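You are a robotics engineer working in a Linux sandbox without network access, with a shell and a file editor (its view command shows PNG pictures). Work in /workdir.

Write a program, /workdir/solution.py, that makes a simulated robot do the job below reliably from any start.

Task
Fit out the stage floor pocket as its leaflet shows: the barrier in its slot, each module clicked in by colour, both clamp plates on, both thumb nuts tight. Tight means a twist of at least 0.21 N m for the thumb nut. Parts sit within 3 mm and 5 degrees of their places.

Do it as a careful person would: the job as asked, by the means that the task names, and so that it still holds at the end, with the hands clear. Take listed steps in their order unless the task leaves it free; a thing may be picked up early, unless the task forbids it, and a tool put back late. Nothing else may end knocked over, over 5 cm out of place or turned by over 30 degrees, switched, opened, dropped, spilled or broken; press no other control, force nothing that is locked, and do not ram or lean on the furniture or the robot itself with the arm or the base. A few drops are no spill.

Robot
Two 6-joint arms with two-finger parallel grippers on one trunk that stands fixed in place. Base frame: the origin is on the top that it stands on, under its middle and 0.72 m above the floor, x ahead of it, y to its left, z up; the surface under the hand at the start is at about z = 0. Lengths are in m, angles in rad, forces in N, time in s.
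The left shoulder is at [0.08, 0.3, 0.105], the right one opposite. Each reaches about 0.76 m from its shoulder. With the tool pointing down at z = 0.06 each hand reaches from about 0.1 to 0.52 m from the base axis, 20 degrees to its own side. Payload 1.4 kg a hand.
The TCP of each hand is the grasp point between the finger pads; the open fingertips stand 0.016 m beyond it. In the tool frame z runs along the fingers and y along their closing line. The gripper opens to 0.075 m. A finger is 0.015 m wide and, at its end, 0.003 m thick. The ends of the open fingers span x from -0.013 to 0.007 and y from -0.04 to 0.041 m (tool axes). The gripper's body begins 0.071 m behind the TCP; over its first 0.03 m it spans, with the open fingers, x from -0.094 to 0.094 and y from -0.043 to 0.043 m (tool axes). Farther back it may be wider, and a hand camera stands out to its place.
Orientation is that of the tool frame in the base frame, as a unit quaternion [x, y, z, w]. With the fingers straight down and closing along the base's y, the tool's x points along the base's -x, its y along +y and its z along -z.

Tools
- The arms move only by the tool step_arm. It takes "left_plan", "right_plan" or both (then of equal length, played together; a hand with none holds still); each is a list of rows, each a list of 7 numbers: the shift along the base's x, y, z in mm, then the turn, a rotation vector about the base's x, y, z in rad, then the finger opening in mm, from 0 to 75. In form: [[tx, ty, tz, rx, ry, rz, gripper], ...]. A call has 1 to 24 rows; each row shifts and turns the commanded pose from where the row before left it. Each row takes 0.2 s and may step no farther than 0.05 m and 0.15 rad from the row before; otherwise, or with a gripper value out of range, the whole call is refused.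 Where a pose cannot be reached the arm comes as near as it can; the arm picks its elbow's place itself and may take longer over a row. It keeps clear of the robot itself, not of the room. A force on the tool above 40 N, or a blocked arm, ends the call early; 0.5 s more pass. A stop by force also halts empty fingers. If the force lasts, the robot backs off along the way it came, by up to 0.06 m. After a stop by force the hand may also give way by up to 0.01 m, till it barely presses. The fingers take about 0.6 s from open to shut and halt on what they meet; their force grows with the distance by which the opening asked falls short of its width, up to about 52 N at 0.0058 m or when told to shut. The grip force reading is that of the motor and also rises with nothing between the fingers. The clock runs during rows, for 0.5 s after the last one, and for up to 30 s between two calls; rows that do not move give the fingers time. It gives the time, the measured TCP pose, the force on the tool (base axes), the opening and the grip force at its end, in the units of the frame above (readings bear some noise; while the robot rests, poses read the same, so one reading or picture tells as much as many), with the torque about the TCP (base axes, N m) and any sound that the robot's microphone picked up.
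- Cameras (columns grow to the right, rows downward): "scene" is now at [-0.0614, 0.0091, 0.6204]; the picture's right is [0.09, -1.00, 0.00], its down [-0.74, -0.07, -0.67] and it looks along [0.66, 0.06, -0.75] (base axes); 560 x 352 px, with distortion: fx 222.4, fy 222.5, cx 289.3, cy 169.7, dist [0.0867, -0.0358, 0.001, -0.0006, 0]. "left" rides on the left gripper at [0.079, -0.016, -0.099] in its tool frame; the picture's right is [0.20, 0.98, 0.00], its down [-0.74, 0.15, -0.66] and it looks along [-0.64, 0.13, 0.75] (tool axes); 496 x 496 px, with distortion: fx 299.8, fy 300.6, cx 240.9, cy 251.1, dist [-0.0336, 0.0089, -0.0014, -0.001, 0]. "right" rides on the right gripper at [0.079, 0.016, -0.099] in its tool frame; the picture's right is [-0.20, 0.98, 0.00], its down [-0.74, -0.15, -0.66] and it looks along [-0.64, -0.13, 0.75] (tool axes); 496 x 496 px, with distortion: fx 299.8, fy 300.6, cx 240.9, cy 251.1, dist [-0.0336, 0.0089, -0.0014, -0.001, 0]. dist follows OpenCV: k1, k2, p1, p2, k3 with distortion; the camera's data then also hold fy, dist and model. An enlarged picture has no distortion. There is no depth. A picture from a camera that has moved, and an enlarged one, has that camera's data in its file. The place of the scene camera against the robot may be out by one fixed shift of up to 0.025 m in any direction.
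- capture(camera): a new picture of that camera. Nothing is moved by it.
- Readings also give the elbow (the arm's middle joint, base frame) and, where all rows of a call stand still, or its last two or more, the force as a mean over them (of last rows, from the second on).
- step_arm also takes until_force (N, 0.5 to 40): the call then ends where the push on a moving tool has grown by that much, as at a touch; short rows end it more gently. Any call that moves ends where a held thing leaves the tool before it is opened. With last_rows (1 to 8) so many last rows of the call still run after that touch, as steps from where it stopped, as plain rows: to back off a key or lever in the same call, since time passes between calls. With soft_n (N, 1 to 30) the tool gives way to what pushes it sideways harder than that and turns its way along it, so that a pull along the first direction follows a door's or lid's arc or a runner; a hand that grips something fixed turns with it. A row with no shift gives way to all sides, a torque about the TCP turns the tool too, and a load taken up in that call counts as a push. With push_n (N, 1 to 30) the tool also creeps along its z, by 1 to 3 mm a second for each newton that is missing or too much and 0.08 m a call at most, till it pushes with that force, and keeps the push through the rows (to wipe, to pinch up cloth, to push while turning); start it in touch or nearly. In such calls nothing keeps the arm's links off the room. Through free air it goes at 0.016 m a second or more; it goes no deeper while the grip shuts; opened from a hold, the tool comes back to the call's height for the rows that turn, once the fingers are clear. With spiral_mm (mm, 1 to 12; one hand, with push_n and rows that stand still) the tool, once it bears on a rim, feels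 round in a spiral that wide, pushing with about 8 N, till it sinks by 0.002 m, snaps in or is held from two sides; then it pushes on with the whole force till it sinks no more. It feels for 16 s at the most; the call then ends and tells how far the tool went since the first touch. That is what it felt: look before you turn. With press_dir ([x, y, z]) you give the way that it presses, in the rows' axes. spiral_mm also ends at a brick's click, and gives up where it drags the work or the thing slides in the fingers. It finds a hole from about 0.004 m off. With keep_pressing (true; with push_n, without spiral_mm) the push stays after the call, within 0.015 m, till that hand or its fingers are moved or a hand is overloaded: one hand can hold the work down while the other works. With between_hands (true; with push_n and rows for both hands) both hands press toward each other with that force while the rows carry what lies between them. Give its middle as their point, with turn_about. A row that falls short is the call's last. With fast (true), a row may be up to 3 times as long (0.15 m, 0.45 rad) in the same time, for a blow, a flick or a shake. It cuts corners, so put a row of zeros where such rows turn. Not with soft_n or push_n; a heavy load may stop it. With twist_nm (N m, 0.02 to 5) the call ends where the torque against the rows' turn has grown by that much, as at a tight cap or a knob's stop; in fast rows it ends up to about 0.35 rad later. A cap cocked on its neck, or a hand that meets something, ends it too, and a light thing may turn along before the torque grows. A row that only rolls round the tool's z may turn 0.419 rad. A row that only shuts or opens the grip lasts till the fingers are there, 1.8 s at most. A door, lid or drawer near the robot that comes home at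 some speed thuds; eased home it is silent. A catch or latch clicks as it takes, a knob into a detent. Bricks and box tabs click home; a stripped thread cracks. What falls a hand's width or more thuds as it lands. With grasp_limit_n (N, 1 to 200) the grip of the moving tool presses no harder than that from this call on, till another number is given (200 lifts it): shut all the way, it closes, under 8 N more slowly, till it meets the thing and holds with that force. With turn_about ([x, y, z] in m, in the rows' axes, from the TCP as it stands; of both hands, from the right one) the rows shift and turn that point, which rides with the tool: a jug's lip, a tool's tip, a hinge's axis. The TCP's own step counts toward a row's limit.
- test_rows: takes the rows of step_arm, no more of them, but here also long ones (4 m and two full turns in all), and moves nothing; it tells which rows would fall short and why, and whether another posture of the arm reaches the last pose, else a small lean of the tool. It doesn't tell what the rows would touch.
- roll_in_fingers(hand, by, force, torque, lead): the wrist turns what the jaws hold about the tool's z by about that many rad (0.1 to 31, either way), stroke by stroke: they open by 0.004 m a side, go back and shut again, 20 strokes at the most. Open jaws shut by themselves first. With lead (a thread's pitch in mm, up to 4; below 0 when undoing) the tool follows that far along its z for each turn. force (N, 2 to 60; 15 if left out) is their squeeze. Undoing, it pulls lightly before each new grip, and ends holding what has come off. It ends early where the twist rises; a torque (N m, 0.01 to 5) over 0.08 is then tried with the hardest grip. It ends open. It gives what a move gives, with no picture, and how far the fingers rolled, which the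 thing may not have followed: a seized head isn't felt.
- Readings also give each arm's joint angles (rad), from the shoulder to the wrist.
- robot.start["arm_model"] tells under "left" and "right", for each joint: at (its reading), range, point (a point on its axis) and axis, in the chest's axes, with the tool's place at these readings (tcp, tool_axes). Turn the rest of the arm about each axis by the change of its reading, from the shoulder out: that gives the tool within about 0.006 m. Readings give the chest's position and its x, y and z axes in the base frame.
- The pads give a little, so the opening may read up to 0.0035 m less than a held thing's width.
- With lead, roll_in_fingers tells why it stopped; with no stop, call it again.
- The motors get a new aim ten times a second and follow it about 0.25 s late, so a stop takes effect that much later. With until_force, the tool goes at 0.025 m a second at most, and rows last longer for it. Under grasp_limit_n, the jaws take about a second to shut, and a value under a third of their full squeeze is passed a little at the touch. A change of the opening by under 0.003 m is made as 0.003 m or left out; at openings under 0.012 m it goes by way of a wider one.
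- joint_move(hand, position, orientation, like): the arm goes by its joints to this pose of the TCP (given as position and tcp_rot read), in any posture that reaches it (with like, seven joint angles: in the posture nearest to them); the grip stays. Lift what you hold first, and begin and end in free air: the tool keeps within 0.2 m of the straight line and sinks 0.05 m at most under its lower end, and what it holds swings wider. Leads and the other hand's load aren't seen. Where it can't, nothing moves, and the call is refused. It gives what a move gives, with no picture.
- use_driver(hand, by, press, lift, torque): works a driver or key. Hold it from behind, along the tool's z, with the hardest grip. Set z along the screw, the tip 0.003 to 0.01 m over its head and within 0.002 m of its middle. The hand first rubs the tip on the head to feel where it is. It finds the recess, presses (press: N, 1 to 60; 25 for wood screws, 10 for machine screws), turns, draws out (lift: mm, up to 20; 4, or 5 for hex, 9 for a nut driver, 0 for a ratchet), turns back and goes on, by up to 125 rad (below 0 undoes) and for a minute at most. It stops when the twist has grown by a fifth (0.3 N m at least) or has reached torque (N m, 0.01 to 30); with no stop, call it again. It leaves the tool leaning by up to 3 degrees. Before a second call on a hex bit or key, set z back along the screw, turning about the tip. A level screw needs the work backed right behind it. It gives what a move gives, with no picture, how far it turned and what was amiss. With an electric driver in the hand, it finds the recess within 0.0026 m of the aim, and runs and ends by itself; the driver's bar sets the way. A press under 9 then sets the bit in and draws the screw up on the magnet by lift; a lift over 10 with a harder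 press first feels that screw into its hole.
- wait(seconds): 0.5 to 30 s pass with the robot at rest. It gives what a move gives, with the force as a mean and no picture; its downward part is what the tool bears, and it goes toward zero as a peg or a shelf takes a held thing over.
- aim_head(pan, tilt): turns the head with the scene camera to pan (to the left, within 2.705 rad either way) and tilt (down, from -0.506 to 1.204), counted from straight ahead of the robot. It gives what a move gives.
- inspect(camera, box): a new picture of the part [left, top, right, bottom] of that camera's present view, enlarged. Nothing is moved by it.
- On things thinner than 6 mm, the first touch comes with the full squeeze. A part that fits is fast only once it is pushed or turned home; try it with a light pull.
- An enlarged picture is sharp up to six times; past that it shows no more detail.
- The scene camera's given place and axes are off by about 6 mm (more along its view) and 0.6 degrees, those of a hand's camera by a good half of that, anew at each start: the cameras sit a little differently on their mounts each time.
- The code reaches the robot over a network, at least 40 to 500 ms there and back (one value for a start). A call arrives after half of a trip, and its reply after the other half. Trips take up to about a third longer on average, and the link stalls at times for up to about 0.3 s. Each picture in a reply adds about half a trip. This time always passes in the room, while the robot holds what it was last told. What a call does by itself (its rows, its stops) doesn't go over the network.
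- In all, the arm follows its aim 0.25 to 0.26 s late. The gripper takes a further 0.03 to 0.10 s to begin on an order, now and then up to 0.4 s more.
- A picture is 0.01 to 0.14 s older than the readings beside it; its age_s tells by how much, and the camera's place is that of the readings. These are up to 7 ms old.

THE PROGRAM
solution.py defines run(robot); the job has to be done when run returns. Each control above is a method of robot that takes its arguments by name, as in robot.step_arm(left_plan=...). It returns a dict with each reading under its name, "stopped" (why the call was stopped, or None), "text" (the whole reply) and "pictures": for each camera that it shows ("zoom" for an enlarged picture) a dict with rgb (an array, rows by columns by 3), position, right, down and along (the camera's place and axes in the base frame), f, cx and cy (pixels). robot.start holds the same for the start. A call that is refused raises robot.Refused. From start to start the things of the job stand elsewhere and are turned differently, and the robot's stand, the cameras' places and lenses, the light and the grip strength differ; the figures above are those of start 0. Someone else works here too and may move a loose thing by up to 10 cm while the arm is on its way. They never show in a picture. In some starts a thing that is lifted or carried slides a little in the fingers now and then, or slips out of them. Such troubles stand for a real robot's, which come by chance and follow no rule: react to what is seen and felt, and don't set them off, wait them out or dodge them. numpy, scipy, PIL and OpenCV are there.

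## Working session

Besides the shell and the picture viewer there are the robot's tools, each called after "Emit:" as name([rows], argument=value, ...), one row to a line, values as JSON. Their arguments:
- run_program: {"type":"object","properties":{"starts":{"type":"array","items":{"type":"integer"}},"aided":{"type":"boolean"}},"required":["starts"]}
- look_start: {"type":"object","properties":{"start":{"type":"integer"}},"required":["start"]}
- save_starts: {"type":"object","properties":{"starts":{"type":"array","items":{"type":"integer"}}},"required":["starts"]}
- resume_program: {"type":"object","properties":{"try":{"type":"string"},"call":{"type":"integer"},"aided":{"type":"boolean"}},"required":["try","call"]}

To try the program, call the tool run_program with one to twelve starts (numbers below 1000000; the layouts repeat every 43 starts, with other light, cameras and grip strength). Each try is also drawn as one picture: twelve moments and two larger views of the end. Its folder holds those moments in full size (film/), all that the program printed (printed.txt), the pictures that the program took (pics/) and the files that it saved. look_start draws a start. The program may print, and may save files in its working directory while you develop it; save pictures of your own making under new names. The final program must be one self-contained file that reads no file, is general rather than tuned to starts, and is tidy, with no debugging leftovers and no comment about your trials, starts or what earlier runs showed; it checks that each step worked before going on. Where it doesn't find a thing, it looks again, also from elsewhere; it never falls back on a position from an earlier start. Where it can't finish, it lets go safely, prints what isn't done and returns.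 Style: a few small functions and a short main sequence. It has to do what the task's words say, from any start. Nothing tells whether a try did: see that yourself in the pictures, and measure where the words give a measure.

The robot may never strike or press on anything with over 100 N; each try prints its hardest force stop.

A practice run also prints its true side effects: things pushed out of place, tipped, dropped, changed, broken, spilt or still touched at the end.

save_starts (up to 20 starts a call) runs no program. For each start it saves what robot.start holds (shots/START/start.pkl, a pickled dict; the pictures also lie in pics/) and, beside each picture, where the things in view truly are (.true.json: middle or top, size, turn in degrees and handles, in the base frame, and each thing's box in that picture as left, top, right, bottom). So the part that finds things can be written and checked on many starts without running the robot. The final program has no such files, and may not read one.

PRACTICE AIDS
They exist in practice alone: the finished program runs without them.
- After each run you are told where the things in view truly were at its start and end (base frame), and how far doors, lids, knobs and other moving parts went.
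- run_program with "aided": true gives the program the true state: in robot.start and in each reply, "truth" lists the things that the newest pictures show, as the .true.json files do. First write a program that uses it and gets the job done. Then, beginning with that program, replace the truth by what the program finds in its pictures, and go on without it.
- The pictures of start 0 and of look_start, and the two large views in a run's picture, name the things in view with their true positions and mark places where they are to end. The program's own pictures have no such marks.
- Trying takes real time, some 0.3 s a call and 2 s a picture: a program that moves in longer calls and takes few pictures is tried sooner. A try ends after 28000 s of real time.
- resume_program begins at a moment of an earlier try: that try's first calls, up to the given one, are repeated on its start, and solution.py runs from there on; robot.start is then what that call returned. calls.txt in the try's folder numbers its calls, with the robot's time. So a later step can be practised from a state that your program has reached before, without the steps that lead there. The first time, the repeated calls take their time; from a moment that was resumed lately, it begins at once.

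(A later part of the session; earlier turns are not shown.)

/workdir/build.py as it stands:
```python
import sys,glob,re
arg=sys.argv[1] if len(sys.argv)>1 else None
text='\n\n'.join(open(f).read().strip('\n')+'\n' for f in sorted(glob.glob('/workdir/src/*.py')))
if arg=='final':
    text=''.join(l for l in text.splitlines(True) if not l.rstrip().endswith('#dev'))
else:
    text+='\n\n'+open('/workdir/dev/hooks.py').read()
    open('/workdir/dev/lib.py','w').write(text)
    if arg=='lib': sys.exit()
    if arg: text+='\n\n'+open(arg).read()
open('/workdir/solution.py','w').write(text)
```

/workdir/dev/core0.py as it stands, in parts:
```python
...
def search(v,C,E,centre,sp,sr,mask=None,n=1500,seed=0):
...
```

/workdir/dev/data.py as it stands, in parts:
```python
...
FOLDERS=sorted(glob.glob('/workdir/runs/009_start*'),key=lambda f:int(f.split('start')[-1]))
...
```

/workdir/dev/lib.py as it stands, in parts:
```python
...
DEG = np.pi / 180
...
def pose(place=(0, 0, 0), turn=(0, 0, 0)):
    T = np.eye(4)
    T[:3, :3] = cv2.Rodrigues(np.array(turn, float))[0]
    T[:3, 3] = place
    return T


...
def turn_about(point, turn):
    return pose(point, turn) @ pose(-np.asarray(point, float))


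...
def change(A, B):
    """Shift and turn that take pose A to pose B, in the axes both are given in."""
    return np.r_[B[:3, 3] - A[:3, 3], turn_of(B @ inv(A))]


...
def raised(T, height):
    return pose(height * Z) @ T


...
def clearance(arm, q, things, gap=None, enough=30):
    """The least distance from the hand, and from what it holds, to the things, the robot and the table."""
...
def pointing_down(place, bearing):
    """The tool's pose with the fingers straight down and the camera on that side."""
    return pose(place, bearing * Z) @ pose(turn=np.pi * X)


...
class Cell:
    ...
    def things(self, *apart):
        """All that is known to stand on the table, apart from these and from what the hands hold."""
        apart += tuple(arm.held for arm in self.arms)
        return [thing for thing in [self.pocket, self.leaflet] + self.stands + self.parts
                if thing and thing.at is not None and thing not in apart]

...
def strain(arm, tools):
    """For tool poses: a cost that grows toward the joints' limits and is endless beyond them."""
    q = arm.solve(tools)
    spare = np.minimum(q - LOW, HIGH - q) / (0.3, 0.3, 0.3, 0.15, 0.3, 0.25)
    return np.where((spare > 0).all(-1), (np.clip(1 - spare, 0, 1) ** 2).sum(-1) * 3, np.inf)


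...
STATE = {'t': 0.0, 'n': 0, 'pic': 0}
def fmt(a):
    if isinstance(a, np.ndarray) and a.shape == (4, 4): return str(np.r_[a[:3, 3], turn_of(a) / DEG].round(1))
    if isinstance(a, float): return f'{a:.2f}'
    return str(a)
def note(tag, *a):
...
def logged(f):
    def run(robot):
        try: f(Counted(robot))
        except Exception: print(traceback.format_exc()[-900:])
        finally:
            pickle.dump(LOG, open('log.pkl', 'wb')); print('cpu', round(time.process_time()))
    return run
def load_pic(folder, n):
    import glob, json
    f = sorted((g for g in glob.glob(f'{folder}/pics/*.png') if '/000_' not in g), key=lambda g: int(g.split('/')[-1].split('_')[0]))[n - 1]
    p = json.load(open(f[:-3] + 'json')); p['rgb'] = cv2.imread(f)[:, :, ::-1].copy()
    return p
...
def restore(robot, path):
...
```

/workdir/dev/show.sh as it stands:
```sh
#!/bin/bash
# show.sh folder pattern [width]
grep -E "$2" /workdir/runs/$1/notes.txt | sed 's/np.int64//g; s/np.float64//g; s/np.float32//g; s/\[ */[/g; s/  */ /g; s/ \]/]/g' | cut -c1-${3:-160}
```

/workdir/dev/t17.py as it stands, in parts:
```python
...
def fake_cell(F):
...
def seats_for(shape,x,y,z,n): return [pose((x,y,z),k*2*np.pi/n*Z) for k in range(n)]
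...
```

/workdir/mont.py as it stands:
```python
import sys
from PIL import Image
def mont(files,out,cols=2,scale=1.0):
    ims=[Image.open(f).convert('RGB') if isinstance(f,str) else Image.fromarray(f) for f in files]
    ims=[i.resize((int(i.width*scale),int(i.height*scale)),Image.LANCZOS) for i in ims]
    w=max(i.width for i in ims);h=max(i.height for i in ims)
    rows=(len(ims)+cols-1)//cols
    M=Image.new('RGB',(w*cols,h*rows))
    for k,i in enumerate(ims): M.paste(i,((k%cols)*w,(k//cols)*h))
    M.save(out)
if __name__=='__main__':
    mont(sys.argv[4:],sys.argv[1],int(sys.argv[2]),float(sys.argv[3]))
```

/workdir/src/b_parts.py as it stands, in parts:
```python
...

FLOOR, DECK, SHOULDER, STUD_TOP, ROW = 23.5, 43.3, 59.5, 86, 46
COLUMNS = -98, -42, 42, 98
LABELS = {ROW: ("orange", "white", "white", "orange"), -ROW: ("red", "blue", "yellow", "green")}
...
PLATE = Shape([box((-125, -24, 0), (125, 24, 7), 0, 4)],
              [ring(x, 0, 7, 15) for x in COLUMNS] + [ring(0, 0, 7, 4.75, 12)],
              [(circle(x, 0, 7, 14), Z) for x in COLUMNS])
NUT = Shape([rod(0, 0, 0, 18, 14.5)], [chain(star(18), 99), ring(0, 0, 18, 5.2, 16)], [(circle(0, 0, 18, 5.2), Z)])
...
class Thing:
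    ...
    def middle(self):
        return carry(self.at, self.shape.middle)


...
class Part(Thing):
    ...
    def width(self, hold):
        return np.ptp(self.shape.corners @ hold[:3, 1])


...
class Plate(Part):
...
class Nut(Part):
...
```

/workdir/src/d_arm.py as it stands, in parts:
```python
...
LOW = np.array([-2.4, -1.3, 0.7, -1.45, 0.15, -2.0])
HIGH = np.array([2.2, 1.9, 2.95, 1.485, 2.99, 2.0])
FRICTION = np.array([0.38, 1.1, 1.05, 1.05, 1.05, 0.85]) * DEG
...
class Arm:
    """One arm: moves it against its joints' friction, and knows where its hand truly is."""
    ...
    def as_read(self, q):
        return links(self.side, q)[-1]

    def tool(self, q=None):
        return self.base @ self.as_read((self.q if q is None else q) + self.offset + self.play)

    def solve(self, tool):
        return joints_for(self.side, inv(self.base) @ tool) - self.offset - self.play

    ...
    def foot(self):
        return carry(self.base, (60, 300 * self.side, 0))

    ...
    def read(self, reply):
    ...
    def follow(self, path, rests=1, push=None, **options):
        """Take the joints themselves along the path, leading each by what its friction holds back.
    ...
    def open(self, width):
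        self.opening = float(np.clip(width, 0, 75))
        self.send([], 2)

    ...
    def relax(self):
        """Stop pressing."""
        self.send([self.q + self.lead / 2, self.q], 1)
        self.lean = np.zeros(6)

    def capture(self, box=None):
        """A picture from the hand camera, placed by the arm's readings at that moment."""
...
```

```bash
cd /workdir
dev/show.sh 011_start3 "ALIGN|TIP|grasp|spot|at grip|closed" 175 | sed -n 1,32p; echo; dev/show.sh 011_start0 "ALIGN|TIP|grasp|spot|at grip|closed" 175 | sed -n 1,28p; dev/show.sh 011_start5 "detect|spot|found red b|plan" | head -5
```

```text
39 p17 106s spot red barrier 0.49323696 0.75308645 243 [-0.68 -1.05 -2.96 0.82 -0.59 -0.38]
41 p18 109s spot red barrier 0.48637614 0.76311046 243 [-1.16 1.21 -5.3 0.19 -0.84 -0.1]
42 p18 112s at grip [-0.53 0.13 0.27 -0.18 0.08 -0.37]
43 p18 113s closed 3.10 4.00 57.00
45 p19 115s grasp red barrier 0.21815951 0.9209843 82 3.10 [-0.06 0.67 -0.25 -0.14 0.06 0.16] [-7.78 0.48 2.94 0.99 1.97 0.53]
47 p20 120s grasp red barrier 0.8783784 0.8767123 74 3.10 [-0.23 0.22 0.02 -0.07 0.01 -0.06] [-0.48 0.46 1.12 0.01 -0.01 -0.15]
47 p20 120s ALIGN high [5. -4. 49.9 0.2 -6. 0.1] true [-3. -6. 60.5 -0. 7.]
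49 p21 122s grasp red barrier 0.9051295 0.9178419 74 3.10 [0.27 -0.34 0.1 0.2 0.17 0.1] [1.45 -0.29 4.25 0.5 2.44 0.01]
49 p21 122s ALIGN low [7. -2.3 41.2 0.3 -6.3 -0.1] true [-1. -4. 51.5 -0. 7.]
51 p22 125s ALIGN down [4. -5.9 22.2 -0.4 -5.6 0.1] true [-4. -7. 32.5 -0. 6.]
51 p22 125s TIP down [4.47 -6.16 -7.48]
53 p23 128s ALIGN end [-6.8 0.1 20.7 -0.3 -5.5 0.3] true [-14. -1. 31.5 -0. 6.]
53 p23 128s TIP end [-6.33 -0.54 -8.65]
55 p24 131s ALIGN level [-14.6 9.8 10.5 1.3 1.4 1.3] true [-18. 8. 21.5 1. 2.]
57 p25 134s ALIGN home [-14.6 9.7 8.9 1.5 1.4 1.4] true [-18. 7. 20.5 1. 2.]
61 p26 140s grasp red barrier 0.8701608 0.9097656 74 3.10 [-0.09 0.23 0.11 -0.13 -0.09 -0.09] [0.74 0.8 3.51 -0.06 1.49 -0.41]
61 p26 140s ALIGN low [10.8 -2. 34.6 -0.8 -5.8 -0.4] true [3. -3. 45.5 -0. 7.]
63 p27 142s ALIGN down [6.7 -0.2 23.2 -0.9 -5.6 -0.3] true [-1. -1. 34.5 -0. 7.]
63 p27 142s TIP down [7.19 0.14 -6.32]
65 p28 145s ALIGN end [-18.9 4.1 16.1 0.6 -2.7 1.] true [-25. 2. 27.5 1. 4.]
65 p28 145s TIP end [-18.78 2.27 -8.54]
67 p29 149s ALIGN level [-16.9 8.4 10.2 1. 2.2 1.2] true [-20. 6. 22.5 1. 2.]
69 p30 152s ALIGN home [-17.1 8.1 8. 1.6 2.2 1.3] true [-20. 6. 20.5 1. 2.]
73 p31 158s grasp red barrier 0.87646383 0.8723299 74 3.10 [0.56 0.18 0.37 -0.12 0.03 -0.09] [0.26 0.4 0.05 -0.08 -0.78 -0.19]
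73 p31 158s ALIGN low [7.2 -6.1 34.3 -0.4 -5.8 -0.2] true [-0. -8. 46.5 -0. 8.]
75 p32 160s ALIGN down [5.6 -8.1 21.5 -0.7 -5.5 -0.4] true [-1. -9. 33.5 -0. 8.]
75 p32 160s TIP down [6.05 -7.39 -7.86]
77 p33 163s ALIGN end [-17.9 6.2 18. 0.6 -3.3 1.1] true [-24. 4. 30.5 1. 6.]
77 p33 163s TIP end [-17.67 4.37 -7.64]
79 p34 167s ALIGN level [-16.9 8.8 10.5 1. 2.3 1.4] true [-19. 6. 23.5 1. 2.]
81 p35 170s ALIGN home [-18.7 6.5 7.4 1.2 2.6 1.4] true [-21. 4. 20.5 1. 2.]
85 p36 176s grasp red barrier 0.8794801 0.91627157 74 3.10 [-0.67 0.36 -0.01 -0.2 -0.29 -0.11] [0.4 -1.24 0.59 1.42 0.25 0.08]

42 p20 94s spot red barrier 0.52627385 0.8571467 243 [-3.03 -3.11 -0.27 0.21 -0.77 -0.6]
44 p21 96s spot red barrier 0.64692426 0.94823843 243 [6.97 -1.02 -5.21 -0.16 -0.07 -0.02]
45 p21 98s at grip [0.46 -1.67 -1.06 -0.32 -0.19 -0.54]
46 p21 99s closed 3.10 4.00 52.20
48 p22 100s grasp red barrier 0.7927485 0.88784236 82 3.10 [-1.07 0.53 -0.73 0.19 0.32 0.23] [-1.74 0.47 3.77 0.86 1.09 0.48]
50 p23 104s grasp red barrier 0.88069236 0.88129663 81 3.10 [-0.03 -0.2 0.13 0.15 0.11 0.1] [-0.13 -0.17 2.88 0.4 0.74 0.18]
50 p23 104s ALIGN high [11.3 -4.7 60.6 0.1 -6.8 -0.] true [5. -6. 68.5 -0. 7.]
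52 p24 106s grasp red barrier 0.8296032 0.82928467 81 3.10 [0.15 0.27 0.34 -0.13 0.15 -0.1] [0.5 0.7 3.62 -0.01 1.36 -0.3]
52 p24 106s ALIGN low [10.3 -3.2 38.4 0.2 -6.2 0.1] true [5. -5. 46.5 -0. 7.]
54 p25 108s ALIGN down [8.1 -4.8 22.2 -0.5 -5.5 0.] true [3. -6. 30.5 -0. 6.]
54 p25 108s TIP down [8.55 -4.81 -7.16]
56 p26 110s ALIGN end [-13.8 1.5 19.2 0. -3.8 0.8] true [-18. 0. 27.5 1. 4.]
56 p26 110s TIP end [-13.53 0.15 -7.28]
58 p27 113s ALIGN level [-14.4 7. 12.4 0.6 1.2 1.2] true [-16. 5. 21.5 1. 1.]
60 p28 115s ALIGN home [-15. 7.1 10.4 1.4 2.2 1.2] true [-16. 5. 20.5 1. 2.]
64 p29 120s grasp red barrier 0.8417743 0.84087247 81 3.10 [-0.1 -0.13 -0.05 0.21 -0.35 -0.12] [-0.69 0.13 1.73 0.45 -0.77 -0.17]
64 p29 120s ALIGN low [11.1 0.6 34. -0.6 -6.1 -0.1] true [6. 0. 43.5 -0. 8.]
66 p30 121s ALIGN down [7. 1.4 22.3 -0.3 -5.8 -0.] true [2. 0. 32.5 -0. 8.]
66 p30 121s TIP down [7.51 1.4 -7.69]
68 p31 123s ALIGN end [1.6 1.3 20.2 0.4 -6.5 0.3] true [-4. 0. 29.5 -0. 8.]
68 p31 123s TIP end [2.25 0.82 -10.88]
70 p32 126s ALIGN level [1.1 1.8 10.3 0.4 -0.9 0.2] true [-2. 0. 20.5 -0. 3.]
72 p33 128s ALIGN home [1.7 1.1 -5.6 0.3 -0.5 -0.1] true [-1. 0. 4.5 -0. 3.]
76 p34 132s grasp red barrier 0.87600875 0.87404 81 3.10 [0.13 -0.41 0.01 0.34 0.03 0.09] [-0.29 -0.33 2.74 0.7 0.21 0.14]
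76 p34 132s ALIGN low [6.2 -2.7 39.4 0.4 -5.5 -0.3] true [1. -4. 49.5 -0. 8.]
78 p35 134s ALIGN down [6.8 -5.2 24.5 -0.1 -6.1 -0.2] true [1. -6. 34.5 -0. 8.]
78 p35 134s TIP down [7.39 -4.86 -5.96]
80 p36 136s ALIGN end [-10.8 3.3 22.4 0.4 -5. 1.] true [-16. 2. 32.5 1. 7.]
16 p10 20s found red barrier 0.5111418 [-17.3 -147.7 6. 0. 0. -1.8]
34 p16 85s plan red barrier 6 [((1), (0), (1.3))]
36 p17 88s detect 0.33392003 [(0.15), (-0.01)]
36 p17 88s spot red barrier 0.33392003 0.7326887 243 [0.64 -3.86 5.3 -2.59 -0.31 -1.39]
36 p17 88s plan orange module 2 [((0), (11), (0.2))]
```

```bash
cd /workdir && python3 - <<'EOF'
import sys;sys.path[:0]=['dev','.']
from lib import *
from mont import mont
ims=[load_pic('runs/011_start3',k)['rgb'] for k in (17,18,19,21)]+[load_pic('runs/011_start0',k)['rgb'] for k in (21,22,33)]+[load_pic('runs/011_start5',17)['rgb']]
mont(ims,'pics/m.png',4,0.9)
EOF
```

```text
(no output)
```

View /workdir/pics/m.png

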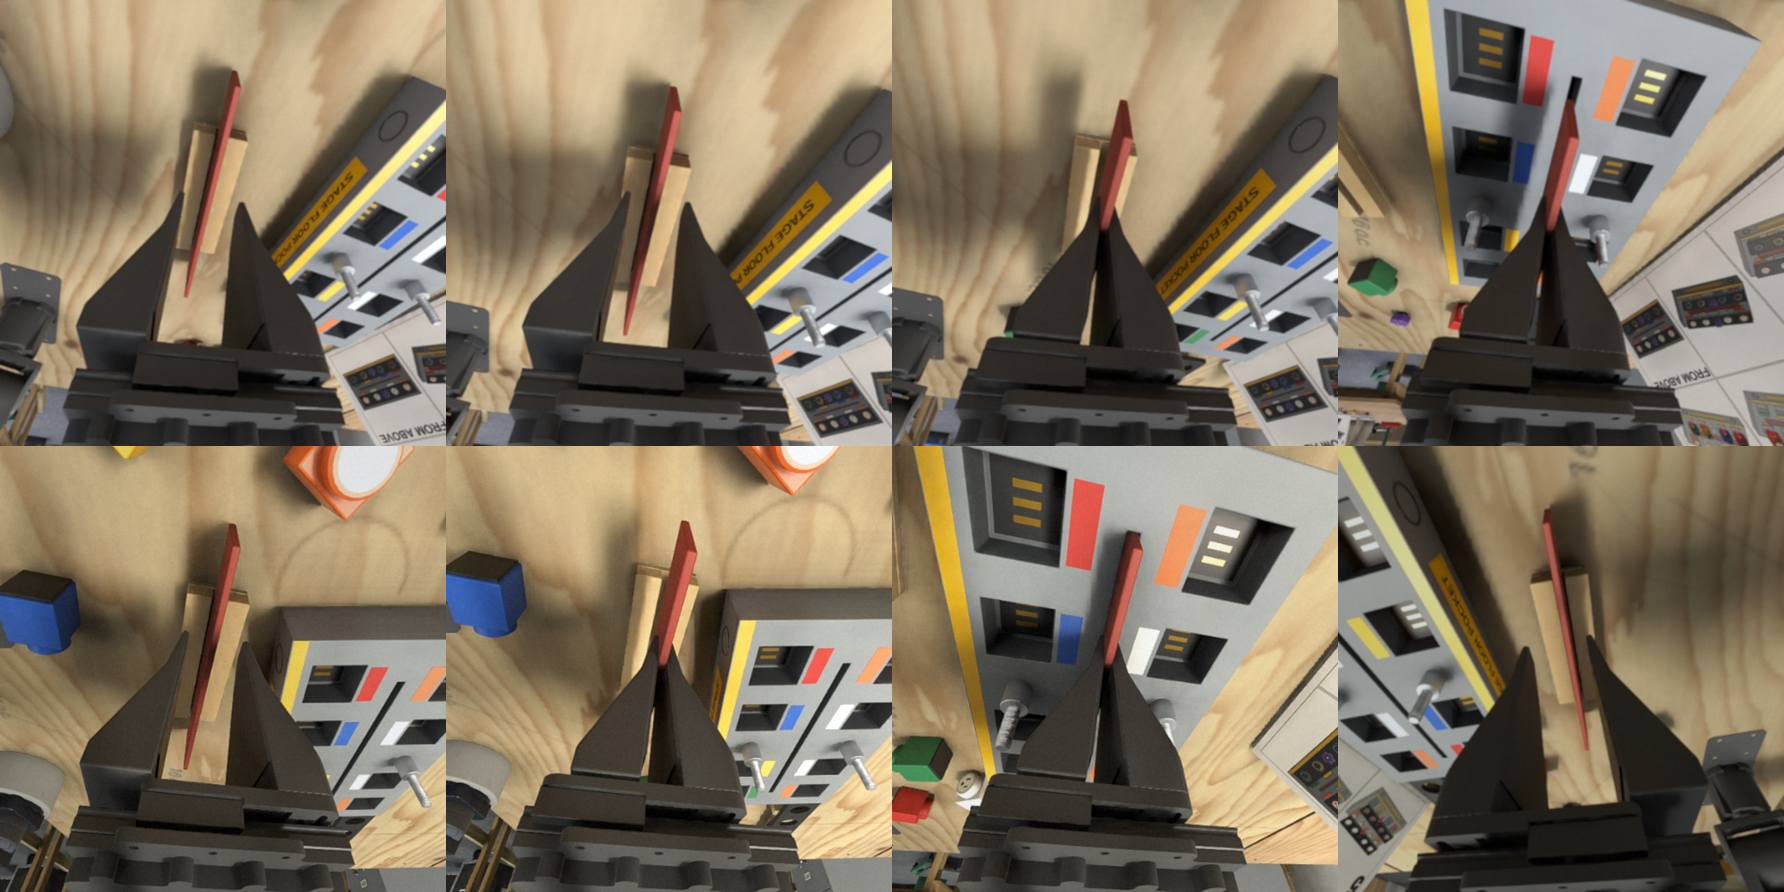

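```bash
cd /workdir && for s in 3 11 0; do echo START $s; dev/show.sh 011_start$s "ALIGN putt|slid \[|RESULT putt" 120 | cut -d' ' -f4- | awk '{a[NR]=$0} /RESULT/{ if ($(NF-1)!="0") for(i=1;i<=NR;i++) if(i in a) print a[i]; delete a}' | head -48; done
```

```text
START 3
ALIGN putt0 [-1.6 -2.3 21.8 -0.2 -0. 0.1] true [0. -2. 20.5 1. 1.]
slid [3.2 5. 22.2 0.8 -0.8 0.2]
ALIGN putt1 [4.5 5.5 21.6 1.1 -1.2 0.2] true [6. 5. 20.5 1. 2.]
slid [-0.7 0.7 22.6 0.9 -0.5 0.3]
ALIGN putt2 [-2.3 -0.6 15.8 0.3 -0.2 -0.2] true [-1. -1. 14.5 0. 1.]
RESULT putt orange module 2 10.10
ALIGN putt0 [0.9 -5.3 21.1 -1. 0.2 -0.1] true [2. -5. 20.5 0. 0.]
slid [-0.5 -3.1 21.4 -0.7 0.3 -0.6]
ALIGN putt1 [0.1 -4.4 21.1 -0.9 0.2 -0.7] true [1. -4. 20.5 0. 0.]
slid [-0.8 -3.1 21.6 -0.7 0.3 -0.5]
ALIGN putt2 [-0.4 -4.4 21.1 -0.8 0.3 0.] true [1. -4. 20.5 0. 0.]
slid [-1.1 -2.5 21.3 -0.6 0.4 -0.4]
ALIGN putt3 [-0.6 -3.9 21.1 -0.9 0.3 -0.3] true [0. -4. 20.5 0. 0.]
slid [-1.6 -2.5 21.1 -0.7 0.4 -0.3]
ALIGN putt4 [-0.9 -3.7 21.1 -0.6 0.1 -0.4] true [0. -3. 20.5 0. 0.]
slid [-1.3 1.1 15.5 -0.6 0.8 -0.1]
ALIGN putt end [-0.8 -0.4 8.1 -1.1 0.6 -0.] true [0. 0. 7.5 0. 1.]
RESULT putt orange module 5 23.50
ALIGN putt0 [-5.1 -4.6 21.5 -0.8 0.6 0.3] true [-4. -4. 20.5 0. 1.]
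slid [-2.3 -1.7 21.4 -0.4 0.4 0.]
ALIGN putt1 [-3.1 -2.1 21.1 0. 0.9 -0.3] true [-2. -2. 20.5 0. 1.]
slid [-0.5 -0.1 16.3 -0.3 0.3 0.1]
ALIGN putt2 [-0.8 -0.6 7.1 -0.4 0.6 -0.1] true [0. 0. 6.5 0. 1.]
RESULT putt orange module 2 10.00
ALIGN putt0 [-2.7 -1.7 26.2 -0.5 -0.1 -0.] true [-2. -1. 27. -0. 0.]
slid [3.8 2.1 26.8 0.7 -1. -0.2]
ALIGN putt1 [4. 3.8 26.6 1.3 -1.9 0.2] true [4. 5. 27. -0. 3.]
slid [-1.5 -1.4 26.1 0.2 -0.5 0.2]
ALIGN putt2 [-1.1 -1.4 16.3 -0.1 -0.6 0.1] true [-1. -1. 16. -0. 1.]
RESULT putt dark plate 2 9.40
ALIGN putt0 [-1.8 -2.4 25.9 -0.7 0.4 0.2] true [-2. -2. 27. -0. 0.]
slid [-1.6 -1.2 26.1 -0.4 0.4 -0.1]
ALIGN putt1 [-1.9 -2.2 26.2 -0.6 0.3 -0.1] true [-2. -2. 27. -0. 0.]
slid [-1.8 -1. 26.2 -0.4 0.3 -0.2]
ALIGN putt2 [-1.9 -1.9 26.3 -0.6 0.3 -0.3] true [-2. -2. 27. -0. 0.]
slid [-2. -1. 26.4 -0.4 0.3 -0.]
ALIGN putt3 [-1.8 -1.7 26.3 -0.6 0.3 0.1] true [-2. -1. 27. -0. 0.]
slid [0.1 -2.4 26.9 -0.4 0.3 -0.1]
ALIGN putt4 [-1.7 -1.7 26.2 -0.5 0.3 0.2] true [-2. -1. 27. -0. 0.]
slid [-1.9 -0.4 26.5 -0.2 0.4 0.]
ALIGN putt end [-1. -1.5 11.4 -1.2 0.9 -0.] true [-1. -1. 12. -0. 1.]
RESULT putt dark plate 5 21.60
ALIGN putt0 [-2.5 -0.8 26.3 0.6 -0.3 0.] true [-2. 0. 27. -0. 1.]
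slid [8. -2.3 26. -0.1 -1.4 -0.6]
ALIGN putt1 [8.3 -2.2 26.8 0.7 -2.3 -0.6] true [8. -2. 27. -1. 3.]
slid [-4.1 3.2 24.5 1. 0.2 -0.1]
ALIGN putt2 [-1.1 0.3 15.3 0.5 -0.1 -0.5] true [-1. 1. 15. -0. 1.]
RESULT putt dark plate 2 9.80
START 11
ALIGN putt0 [2. 1.5 18.5 0.1 -0.1 0.3] true [4. 1. 19.5 1. 2.]
slid [-0.8 -2.1 18.9 0. 0.4 -0.]
ALIGN putt1 [-1.1 -0.7 18.5 -0. 0.8 -0.2] true [2. -1. 19.5 1. 3.]
slid [3.6 4.7 18.7 0.9 -0.5 -0.4]
ALIGN putt2 [1.7 2.9 18.4 1. -0.1 -0.2] true [4. 3. 19.5 1. 2.]
slid [-3.4 -2.6 18.6 -0.2 0.9 -0.1]
ALIGN putt3 [-2.1 -0.3 10.1 0.2 0.6 -0.2] true [1. 0. 11.5 1. 3.]
RESULT putt purple nut 3 13.50
START 0
ALIGN putt0 [-1.1 -0.3 20.4 -0.1 0.1 0.2] true [-5. -2. 20.5 -0. 0.]
slid [1.5 -1.2 20.7 -0.2 -0. -0.1]
ALIGN putt1 [1.1 -0.9 20.3 -0. 0.1 -0.] true [-4. -2. 20.5 -0. 0.]
slid [-2.8 0.7 20.7 0.1 0.4 0.2]
ALIGN putt2 [-4.6 -1.7 20.4 -0.1 0.3 0.1] true [-5. -2. 20.5 -0. 0.]
slid [4.5 0. 19.9 -0.1 -0.8 -0.]
ALIGN putt3 [-0. 0. 11.5 -0.2 -0.1 0.4] true [0. 0. 11.5 -0. 0.]
RESULT putt orange module 3 9.90
ALIGN putt0 [3. -0.5 19.9 -0.1 -0.6 0.6] true [3. -1. 20.5 -0. 1.]
slid [-3.2 1.4 19.1 0.2 0.2 0.8]
ALIGN putt1 [-0.7 1. 18.3 0.2 -0.2 0.8] true [-1. 1. 18.5 1. 1.]
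slid [2.6 -1.5 13.2 -0.3 -0.4 0.3]
ALIGN putt2 [-0.1 0.3 7.9 -0.1 -0.1 0.6] true [0. 0. 8.5 -0. 0.]
RESULT putt orange module 2 6.30
ALIGN putt0 [-1.7 -1.9 25.7 -0.2 0.2 -0.4] true [-2. -2. 27. 0. 0.]
slid [1.6 0.7 25. 0.1 -0.2 -0.5]
ALIGN putt1 [-0.5 -0.9 17. -0.3 0.2 -0.4] true [-1. -1. 18. 0. 0.]
RESULT putt dark plate 1 3.30
ALIGN putt0 [0.1 0.9 20.2 -0.3 0.2 -0.1] true [-0. 2. 19.5 30. 2.]
slid [-0.2 -0.7 21. 0.6 -0.2 -0.3]
ALIGN putt1 [0.3 1. 20.1 0.8 -0.1 -0.2] true [-0. 1. 19.5 30. 2.]
slid [0.1 -1.6 20.2 0.3 -0.2 -0.3]
ALIGN putt2 [-0.2 -0.5 9.1 -0.4 0.5 -0.] true [-0. 0. 8.5 30. 0.]
RESULT putt purple nut 2 6.10
```

```bash
cd /workdir && tail -3 runs/011_start0/calls.txt | cut -c1-200 && cat > dev/x3.py <<'EOF'
def myrun(robot):
    cell=restore(robot,'/workdir/runs/011_start0/cp_nut2.pkl')
    arm=[a for a in cell.arms if a.held][0]; part=arm.held
    note('q',arm.name,arm.q,arm.grasp,arm.gap)
    arm.relax()
    for k in range(8):
        r=robot.roll_in_fingers(hand=arm.name,by=6.28,force=15,torque=0.3,lead=1.25)
        arm.read(r); note('roll',[l for l in r['text'].split('\n') if not l.startswith(('time','left_','right_','chest','head','truth','left joints','right joints'))],arm.q,arm.force,arm.moment,arm.tool())
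        arm.capture(); T=[t for t in STATE['truth'] if 'nut' in t['name']]; note('true',[(t['centre'],t['yaw'],t['tilt']) for t in T])
        if r['stopped']: break
    print(T)
run=logged(myrun)
EOF
python3 build.py dev/x3.py
```

```text
313 442.3 s step_arm
314 443.5 s step_arm
315 443.5 s capture
```

Emit:
resume_program(try="011_start0", call=315, aided=true)

```text
start 0: the program ran to its end; ended at 619 s after 7 calls; force stops 0; side effects: fp plate1 is still touched; fp nut1 is still touched; picture: runs/012_start0/film.png
truly, at the start (base frame, m): red barrier middle [0.245, 0.191, 0.027], turned -102.0 degrees; clamp plate middle [0.433, 0.407, 0.02], turned -95.0 degrees; clamp plate middle [0.461, -0.213, 0.02], turned -90.0 degrees; red audio module middle [0.177, -0.195, 0.017], turned -16.0 degrees; blue audio module middle [0.14, 0.238, 0.017], turned -103.0 degrees; yellow audio module middle [0.221, 0.343, 0.023], turned -49.0 degrees; green audio module middle [0.223, -0.058, 0.017], turned -171.0 degrees; orange power module middle [0.314, 0.319, 0.023], turned -128.0 degrees; white power module middle [0.272, -0.128, 0.017], turned 121.0 degrees; white power module middle [0.356, 0.392, 0.023], turned -74.0 degrees; orange power module middle [0.334, -0.099, 0.023], turned -100.0 degrees; thumb nut middle [0.286, -0.287, 0.009], turned -169.0 degrees; batten rest middle [0.461, -0.213, 0.008], turned -90.0 degrees; batten rest middle [0.433, 0.407, 0.008], turned -95.0 degrees; slotted block middle [0.245, 0.191, 0.01], turned -102.0 degrees; floor pocket middle [0.38, 0.1, 0.043], turned -90.0 degrees
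truly, at the end (base frame, m): red barrier middle [0.381, 0.101, 0.045], turned -90.0 degrees; clamp plate middle [0.334, 0.101, 0.065], turned 24.0 degrees; clamp plate middle [0.461, -0.213, 0.02], turned -90.0 degrees; red audio module middle [0.177, -0.195, 0.017], turned -16.0 degrees; blue audio module middle [0.14, 0.238, 0.017], turned -103.0 degrees; yellow audio module middle [0.221, 0.343, 0.023], turned -49.0 degrees; green audio module middle [0.223, -0.058, 0.017], turned -171.0 degrees; orange power module middle [0.426, 0.198, 0.047], turned -90.0 degrees; white power module middle [0.426, 0.058, 0.047], turned -90.0 degrees; white power module middle [0.356, 0.392, 0.023], turned -74.0 degrees; orange power module middle [0.334, -0.099, 0.023], turned -100.0 degrees; thumb nut middle [0.334, 0.1, 0.083], turned -79.0 degrees; thumb nut middle [0.286, -0.287, 0.009], turned -169.0 degrees; floor pocket middle [0.38, 0.1, 0.043], turned -90.0 degrees; slotted block middle [0.246, 0.191, 0.01], turned -102.0 degrees; floor pocket leaflet middle [0.645, 0.222, 0.133], turned -84.0 degrees
[{'name': 'thumb nut', 'centre': [0.334, 0.1, 0.083], 'size': [0.031, 0.031, 0.018], 'yaw': -79.0, 'tilt': 0, 'foot_top_z': [0.074, 0.092]}, {'name': 'thumb nut', 'centre': [0.286, -0.287, 0.009], 'size': [0.031, 0.031, 0.018], 'yaw': -169.0, 'tilt': 0, 'foot_top_z': [0.0, 0.018]}]
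cpu 1
```

```bash
cd /workdir; F=$(ls runs | tail -1); dev/show.sh $F "." 700
```

```text
0 p0 0s q left [0.49 0.3 1.59 1.32 1.58 1.57] [-0.2 -0.2 21.9 155.1 -89.1 -2.3] 29.60
2 p0 511s roll ['fingers rolled: 3.526', 'strokes: 4'] [0.73 0.23 1.74 1.25 1.56 -2.04] [1.3 1.21 1.9] [-0.02 -0. 0.07] [-0.6 -49.6 82.8 -102.4 -146.5 2.1]
3 p1 511s true [([0.334, 0.1, 0.083], -77.0, 0), ([0.286, -0.287, 0.009], -169.0, 0)]
4 p1 576s roll ['fingers rolled: 0.052', 'strokes: 3'] [0.74 0.23 1.75 1.25 1.58 -2.04] [-1.7 -0.91 -1.] [0.04 -0.04 0.08] [-1.1 -51.3 82.6 -102.6 -145. 2.3]
5 p2 576s true [([0.334, 0.1, 0.083], -78.0, 0), ([0.286, -0.287, 0.009], -169.0, 0)]
6 p2 618s roll ['fingers rolled: 0.035', 'strokes: 2', 'stopped: the grip shut on nothing'] [0.74 0.25 1.72 1.26 1.59 -2.05] [3.28 4.21 1.4] [0. -0.18 0.03] [3. -47.2 81.7 -102.8 -143.8 2.5]
7 p3 618s true [([0.334, 0.1, 0.083], -79.0, 0), ([0.286, -0.287, 0.009], -169.0, 0)]
```

```bash
cd /workdir
python3 - <<'EOF'
def sub(f,a,b,n=1):
    t=open(f).read(); assert a in t,(f,a); open(f,'w').write(t.replace(a,b) if n==0 else t.replace(a,b,n))
sub('src/b_parts.py','23.5, 43.3, 59.5, 86, 46','24, 43.5, 60, 86, 46')
sub('src/d_arm.py','HIGH = np.array([2.2,','HIGH = np.array([1.5,')
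EOF
rm -f /tmp/cell*.pkl; python3 build.py lib
cat > dev/t19.py <<'EOF'
import sys;sys.path[:0]=['/workdir/dev','/workdir']
from t17 import *
for F in FOLDERS:
    if F.split('start')[-1] not in sys.argv[1:]: continue
    c=fake_cell(F); print(F[-7:],'leaflet',fmt(c.leaflet.at),'feet',[a.foot().round() for a in c.arms])
    for p in c.parts:
        if p.at is None: print(p,'missing'); continue
        holds=np.array(p.grips+p.shifts); T=p.at@holds; out=[]
        for a in c.arms:
            s=np.maximum(strain(a,T),strain(a,pose(20*Z)@T)); ok=np.isfinite(s)&(T[:,2,2]<-.6)
            cl=[clearance(a,a.solve(T[k]),c.things(p),p.width(holds[k])+12,enough=20) for k in np.flatnonzero(ok)]
            out.append(f'{a.name} r={norm((p.middle()-a.foot())[:2]):.0f} n={ok.sum()} best={max(cl,default=-9):.0f} free={sum(x>2.5 for x in cl)}')
        if sum(int(o.split('free=')[1]) for o in out)<4: print('  ',p,fmt(p.at),out)
    for y in LABELS:
        for P,z,n in (Plate(PLATE,'dark'),60,2),(Nut(NUT,'purple'),67,12):
            S=np.array(seats_for(None,0,y,z,n)); T=S[:,None]@np.array(P.grips)
            print('   seat',P,y,[int(np.isfinite(np.maximum(strain(a,T),strain(a,pose(P.lift*Z)@T))).sum()) for a in c.arms])
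EOF
python3 dev/t19.py 0 2 7 9
```

```text
_start0 leaflet [-110.8  171.6    0.     0.     0.     6. ] feet [array([-185., -334.,    0.]), array([ 415., -331.,    0.])]
   blue module [-159.9 -234.8   17.    75.1   59.3   59.3] ['left r=105 n=10 best=12 free=2', 'right r=560 n=3 best=3 free=1']
   seat dark plate 46 [10, 0]
   seat purple nut 46 [102, 0]
   seat dark plate -46 [12, 2]
   seat purple nut -46 [186, 6]
_start2 leaflet [-110.5  149.1    0.     0.     0.     0. ] feet [array([-191., -311.,    0.]), array([ 409., -312.,    0.])]
   blue module [-189.2 -203.7   17.    85.9  -31.5  -31.5] ['left r=91 n=10 best=-5 free=0', 'right r=619 n=0 best=-9 free=0']
   dark plate [262.9 167.7  16.   -0.   -0.   14. ] ['left r=660 n=0 best=-9 free=0', 'right r=501 n=0 best=-9 free=0']
   seat dark plate 46 [12, 0]
   seat purple nut 46 [138, 0]
   seat dark plate -46 [12, 2]
   seat purple nut -46 [198, 30]
_start7 leaflet [-48.8 206.   -0.    0.    0.   -3. ] feet [array([ -94., -313.,    0.]), array([ 506., -320.,    0.])]
   blue module [ -20.7 -191.9   17.    88.8  -17.4  -17.4] ['left r=119 n=4 best=-1 free=0', 'right r=546 n=0 best=-9 free=0']
   orange module [-144.1 -122.3   17.    89.8   -7.    -7. ] ['left r=177 n=6 best=17 free=2', 'right r=676 n=0 best=-9 free=0']
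   white module [-293.8 -124.9   17.    75.    59.5   59.5] ['left r=255 n=6 best=20 free=3', 'right r=800 n=0 best=-9 free=0']
yellow module missing
   seat dark plate 46 [16, 0]
   seat purple nut 46 [168, 0]
   seat dark plate -46 [18, 0]
   seat purple nut -46 [210, 0]
_start9 leaflet [ 22.7 174.6   0.    0.    0.   -9. ] feet [array([-568.,   70.,    0.]), array([-144., -355.,    0.])]
   orange module [231.5 -66.9  17.   84.4 -37.1 -37.1] ['left r=797 n=0 best=-9 free=0', 'right r=451 n=4 best=20 free=1']
   white module [ 294.1 -105.1   17.    89.   -15.5  -15.5] ['left r=876 n=0 best=-9 free=0', 'right r=487 n=4 best=20 free=1']
   purple nut [371.2 -76.2   0.   -0.   -0.   35.6] ['left r=950 n=0 best=-9 free=0', 'right r=586 n=0 best=-9 free=0']
   dark plate [311.2  79.1  16.    0.    0.  177. ] ['left r=879 n=0 best=-9 free=0', 'right r=629 n=0 best=-9 free=0']
   seat dark plate 46 [0, 10]
   seat purple nut 46 [0, 108]
   seat dark plate -46 [0, 14]
   seat purple nut -46 [0, 192]
```

```bash
cd /workdir && cat > dev/x4.py <<'EOF'
def myrun(robot):
    arm=Arm(robot,'left',np.eye(4)); T0=arm.as_read(arm.q)
    first=True
    for z,pitch in (22,0),(60,0),(22,15),(22,-15),(22,30):
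      out=[]
      for b in 180,135,90,70,-90,-135:
        bearing=-50*DEG; d=np.array([np.cos(bearing),np.sin(bearing),0])
        G=pointing_down((60,300,z)+220*d,bearing+b*DEG); G=turn_about(G[:3,3],pitch*DEG*np.cross(Z,d))@G
        M=raised(G,60)
        rows=[[*map(float,change(T0,M)),50.],[0,0,-60.,0,0,0,50.]]+[[*map(float,-8*d),0,0,0,50.]]*21
        r=robot.test_rows(left_plan=rows)
        if first: note('text',r['text'][:900],list(r)); first=False
        import re
        m=re.search(r'rows? (\d+)[^:]*: ([^;\n]*)',r['text'])
        out.append((b,m and 220-8*(int(m.group(1))-2),m and m.group(2)[:40]))
      note('probe',z,pitch,out)
    robot.aim_head(pan=1.1,tilt=1.1); robot.capture(camera='scene'); robot.inspect(camera='scene',box=[200,80,360,260])
run=logged(myrun)
EOF
python3 build.py dev/x4.py
```

```text
(no output)
```

Emit:
run_program(starts=[2])

```text
start 2: the program ran to its end; ended at 4 s after 33 calls; force stops 0; side effects: none; picture: runs/013_start2/film.png
truly, at the start (base frame, m): red barrier middle [0.219, 0.118, 0.027], turned -80.0 degrees; clamp plate middle [0.465, 0.415, 0.02], turned -88.0 degrees; clamp plate middle [0.547, -0.162, 0.02], turned -76.0 degrees; red audio module middle [0.079, -0.084, 0.017], turned -38.0 degrees; blue audio module middle [0.159, 0.304, 0.017], turned 141.0 degrees; yellow audio module middle [0.23, 0.399, 0.017], turned -3.0 degrees; green audio module middle [0.17, -0.064, 0.017], turned 2.0 degrees; orange power module middle [0.39, 0.338, 0.017], turned -4.0 degrees; white power module middle [0.42, -0.18, 0.023], turned -97.0 degrees; white power module middle [0.282, 0.295, 0.017], turned -66.0 degrees; orange power module middle [0.246, -0.077, 0.023], turned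 -88.0 degrees; thumb nut middle [0.339, 0.39, 0.009], turned 74.0 degrees; thumb nut middle [0.261, -0.132, 0.009], turned 177.0 degrees; batten rest middle [0.465, 0.415, 0.008], turned -88.0 degrees; floor pocket middle [0.38, 0.1, 0.043], turned -90.0 degrees; batten rest middle [0.547, -0.162, 0.008], turned -76.0 degrees
truly, at the end (base frame, m): red barrier middle [0.219, 0.118, 0.027], turned -80.0 degrees; clamp plate middle [0.465, 0.415, 0.02], turned -88.0 degrees; clamp plate middle [0.547, -0.162, 0.02], turned -76.0 degrees; red audio module middle [0.079, -0.084, 0.017], turned -38.0 degrees; blue audio module middle [0.159, 0.304, 0.017], turned 141.0 degrees; green audio module middle [0.17, -0.064, 0.017], turned 2.0 degrees; orange power module middle [0.39, 0.338, 0.017], turned -4.0 degrees; white power module middle [0.42, -0.18, 0.023], turned -97.0 degrees; white power module middle [0.282, 0.295, 0.017], turned -66.0 degrees; orange power module middle [0.246, -0.077, 0.023], turned -88.0 degrees; thumb nut middle [0.339, 0.39, 0.009], turned 74.0 degrees; thumb nut middle [0.261, -0.132, 0.009], turned 177.0 degrees; batten rest middle [0.465, 0.415, 0.008], turned -88.0 degrees; floor pocket middle [0.38, 0.1, 0.043], turned -90.0 degrees; batten rest middle [0.547, -0.162, 0.008], turned -76.0 degrees; floor pocket leaflet middle [0.619, 0.211, 0.133], turned -90.0 degrees
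cpu 0
```

```bash
cd /workdir; F=$(ls runs | tail -1); dev/show.sh $F "." 700; ls runs/$F/pics
```

```text
1 p0 0s text left hand would fall short: row 10, 11, 12, 13, 14, 15, 16, 17, 18, 19, 20, 21, 22, 23 (row 10: the arm would meet the robot's body; short by 0.007 m and 0.0 rad; no clear posture reaches the last pose from here) ['stopped', 'text', 'left hand would fall short', 'pictures']
6 p0 0s probe 22 0 [(180, 156, "the arm would meet the robot's body"), (135, 132, "the arm would meet the robot's body"), (90, 148, "the arm would meet the robot's body"), (70, 156, "the arm would meet the robot's body"), (-90, 124, "the arm would meet the robot's body"), (-135, 92, "the arm would meet the robot's body")]
12 p0 0s probe 60 0 [(180, 140, "the arm would meet the robot's body"), (135, 124, "the arm would meet the robot's body"), (90, 124, "the arm would meet the robot's body"), (70, 132, "the arm would meet the robot's body"), (-90, 124, "the arm would meet the robot's body"), (-135, 92, "the arm would meet the robot's body")]
18 p0 0s probe 22 15 [(180, 124, "the arm would meet the robot's body"), (135, 124, "the arm would meet the robot's body"), (90, 132, "the arm would meet the robot's body"), (70, 132, "the arm would meet the robot's body"), (-90, 108, "the arm would meet the robot's body"), (-135, 76, "the arm would meet the robot's body")]
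24 p0 0s probe 22 -15 [(180, 188, "the arm would meet the robot's body"), (135, 156, "the arm would meet the robot's body"), (90, 164, "the arm would meet the robot's body"), (70, 188, "the arm would meet the robot's body"), (-90, 140, "the arm would meet the robot's body"), (-135, 108, "the arm would meet the robot's body")]
30 p0 0s probe 22 30 [(180, 228, 'joint 4 at its end (1 is at the shoulder'), (135, 228, 'joint 4 at its end (1 is at the shoulder'), (90, 228, 'joint 4 at its end (1 is at the shoulder'), (70, 228, 'joint 4 at its end (1 is at the shoulder'), (-90, 228, 'joint 4 at its end (1 is at the shoulder'), (-135, 228, 'joint 4 at its end (1 is at the shoulder')]
000_left.json
000_left.png
000_right.json
000_right.png
000_scene.json
000_scene.png
032_scene.json
032_scene.png
033_zoom.json
033_zoom.png
```

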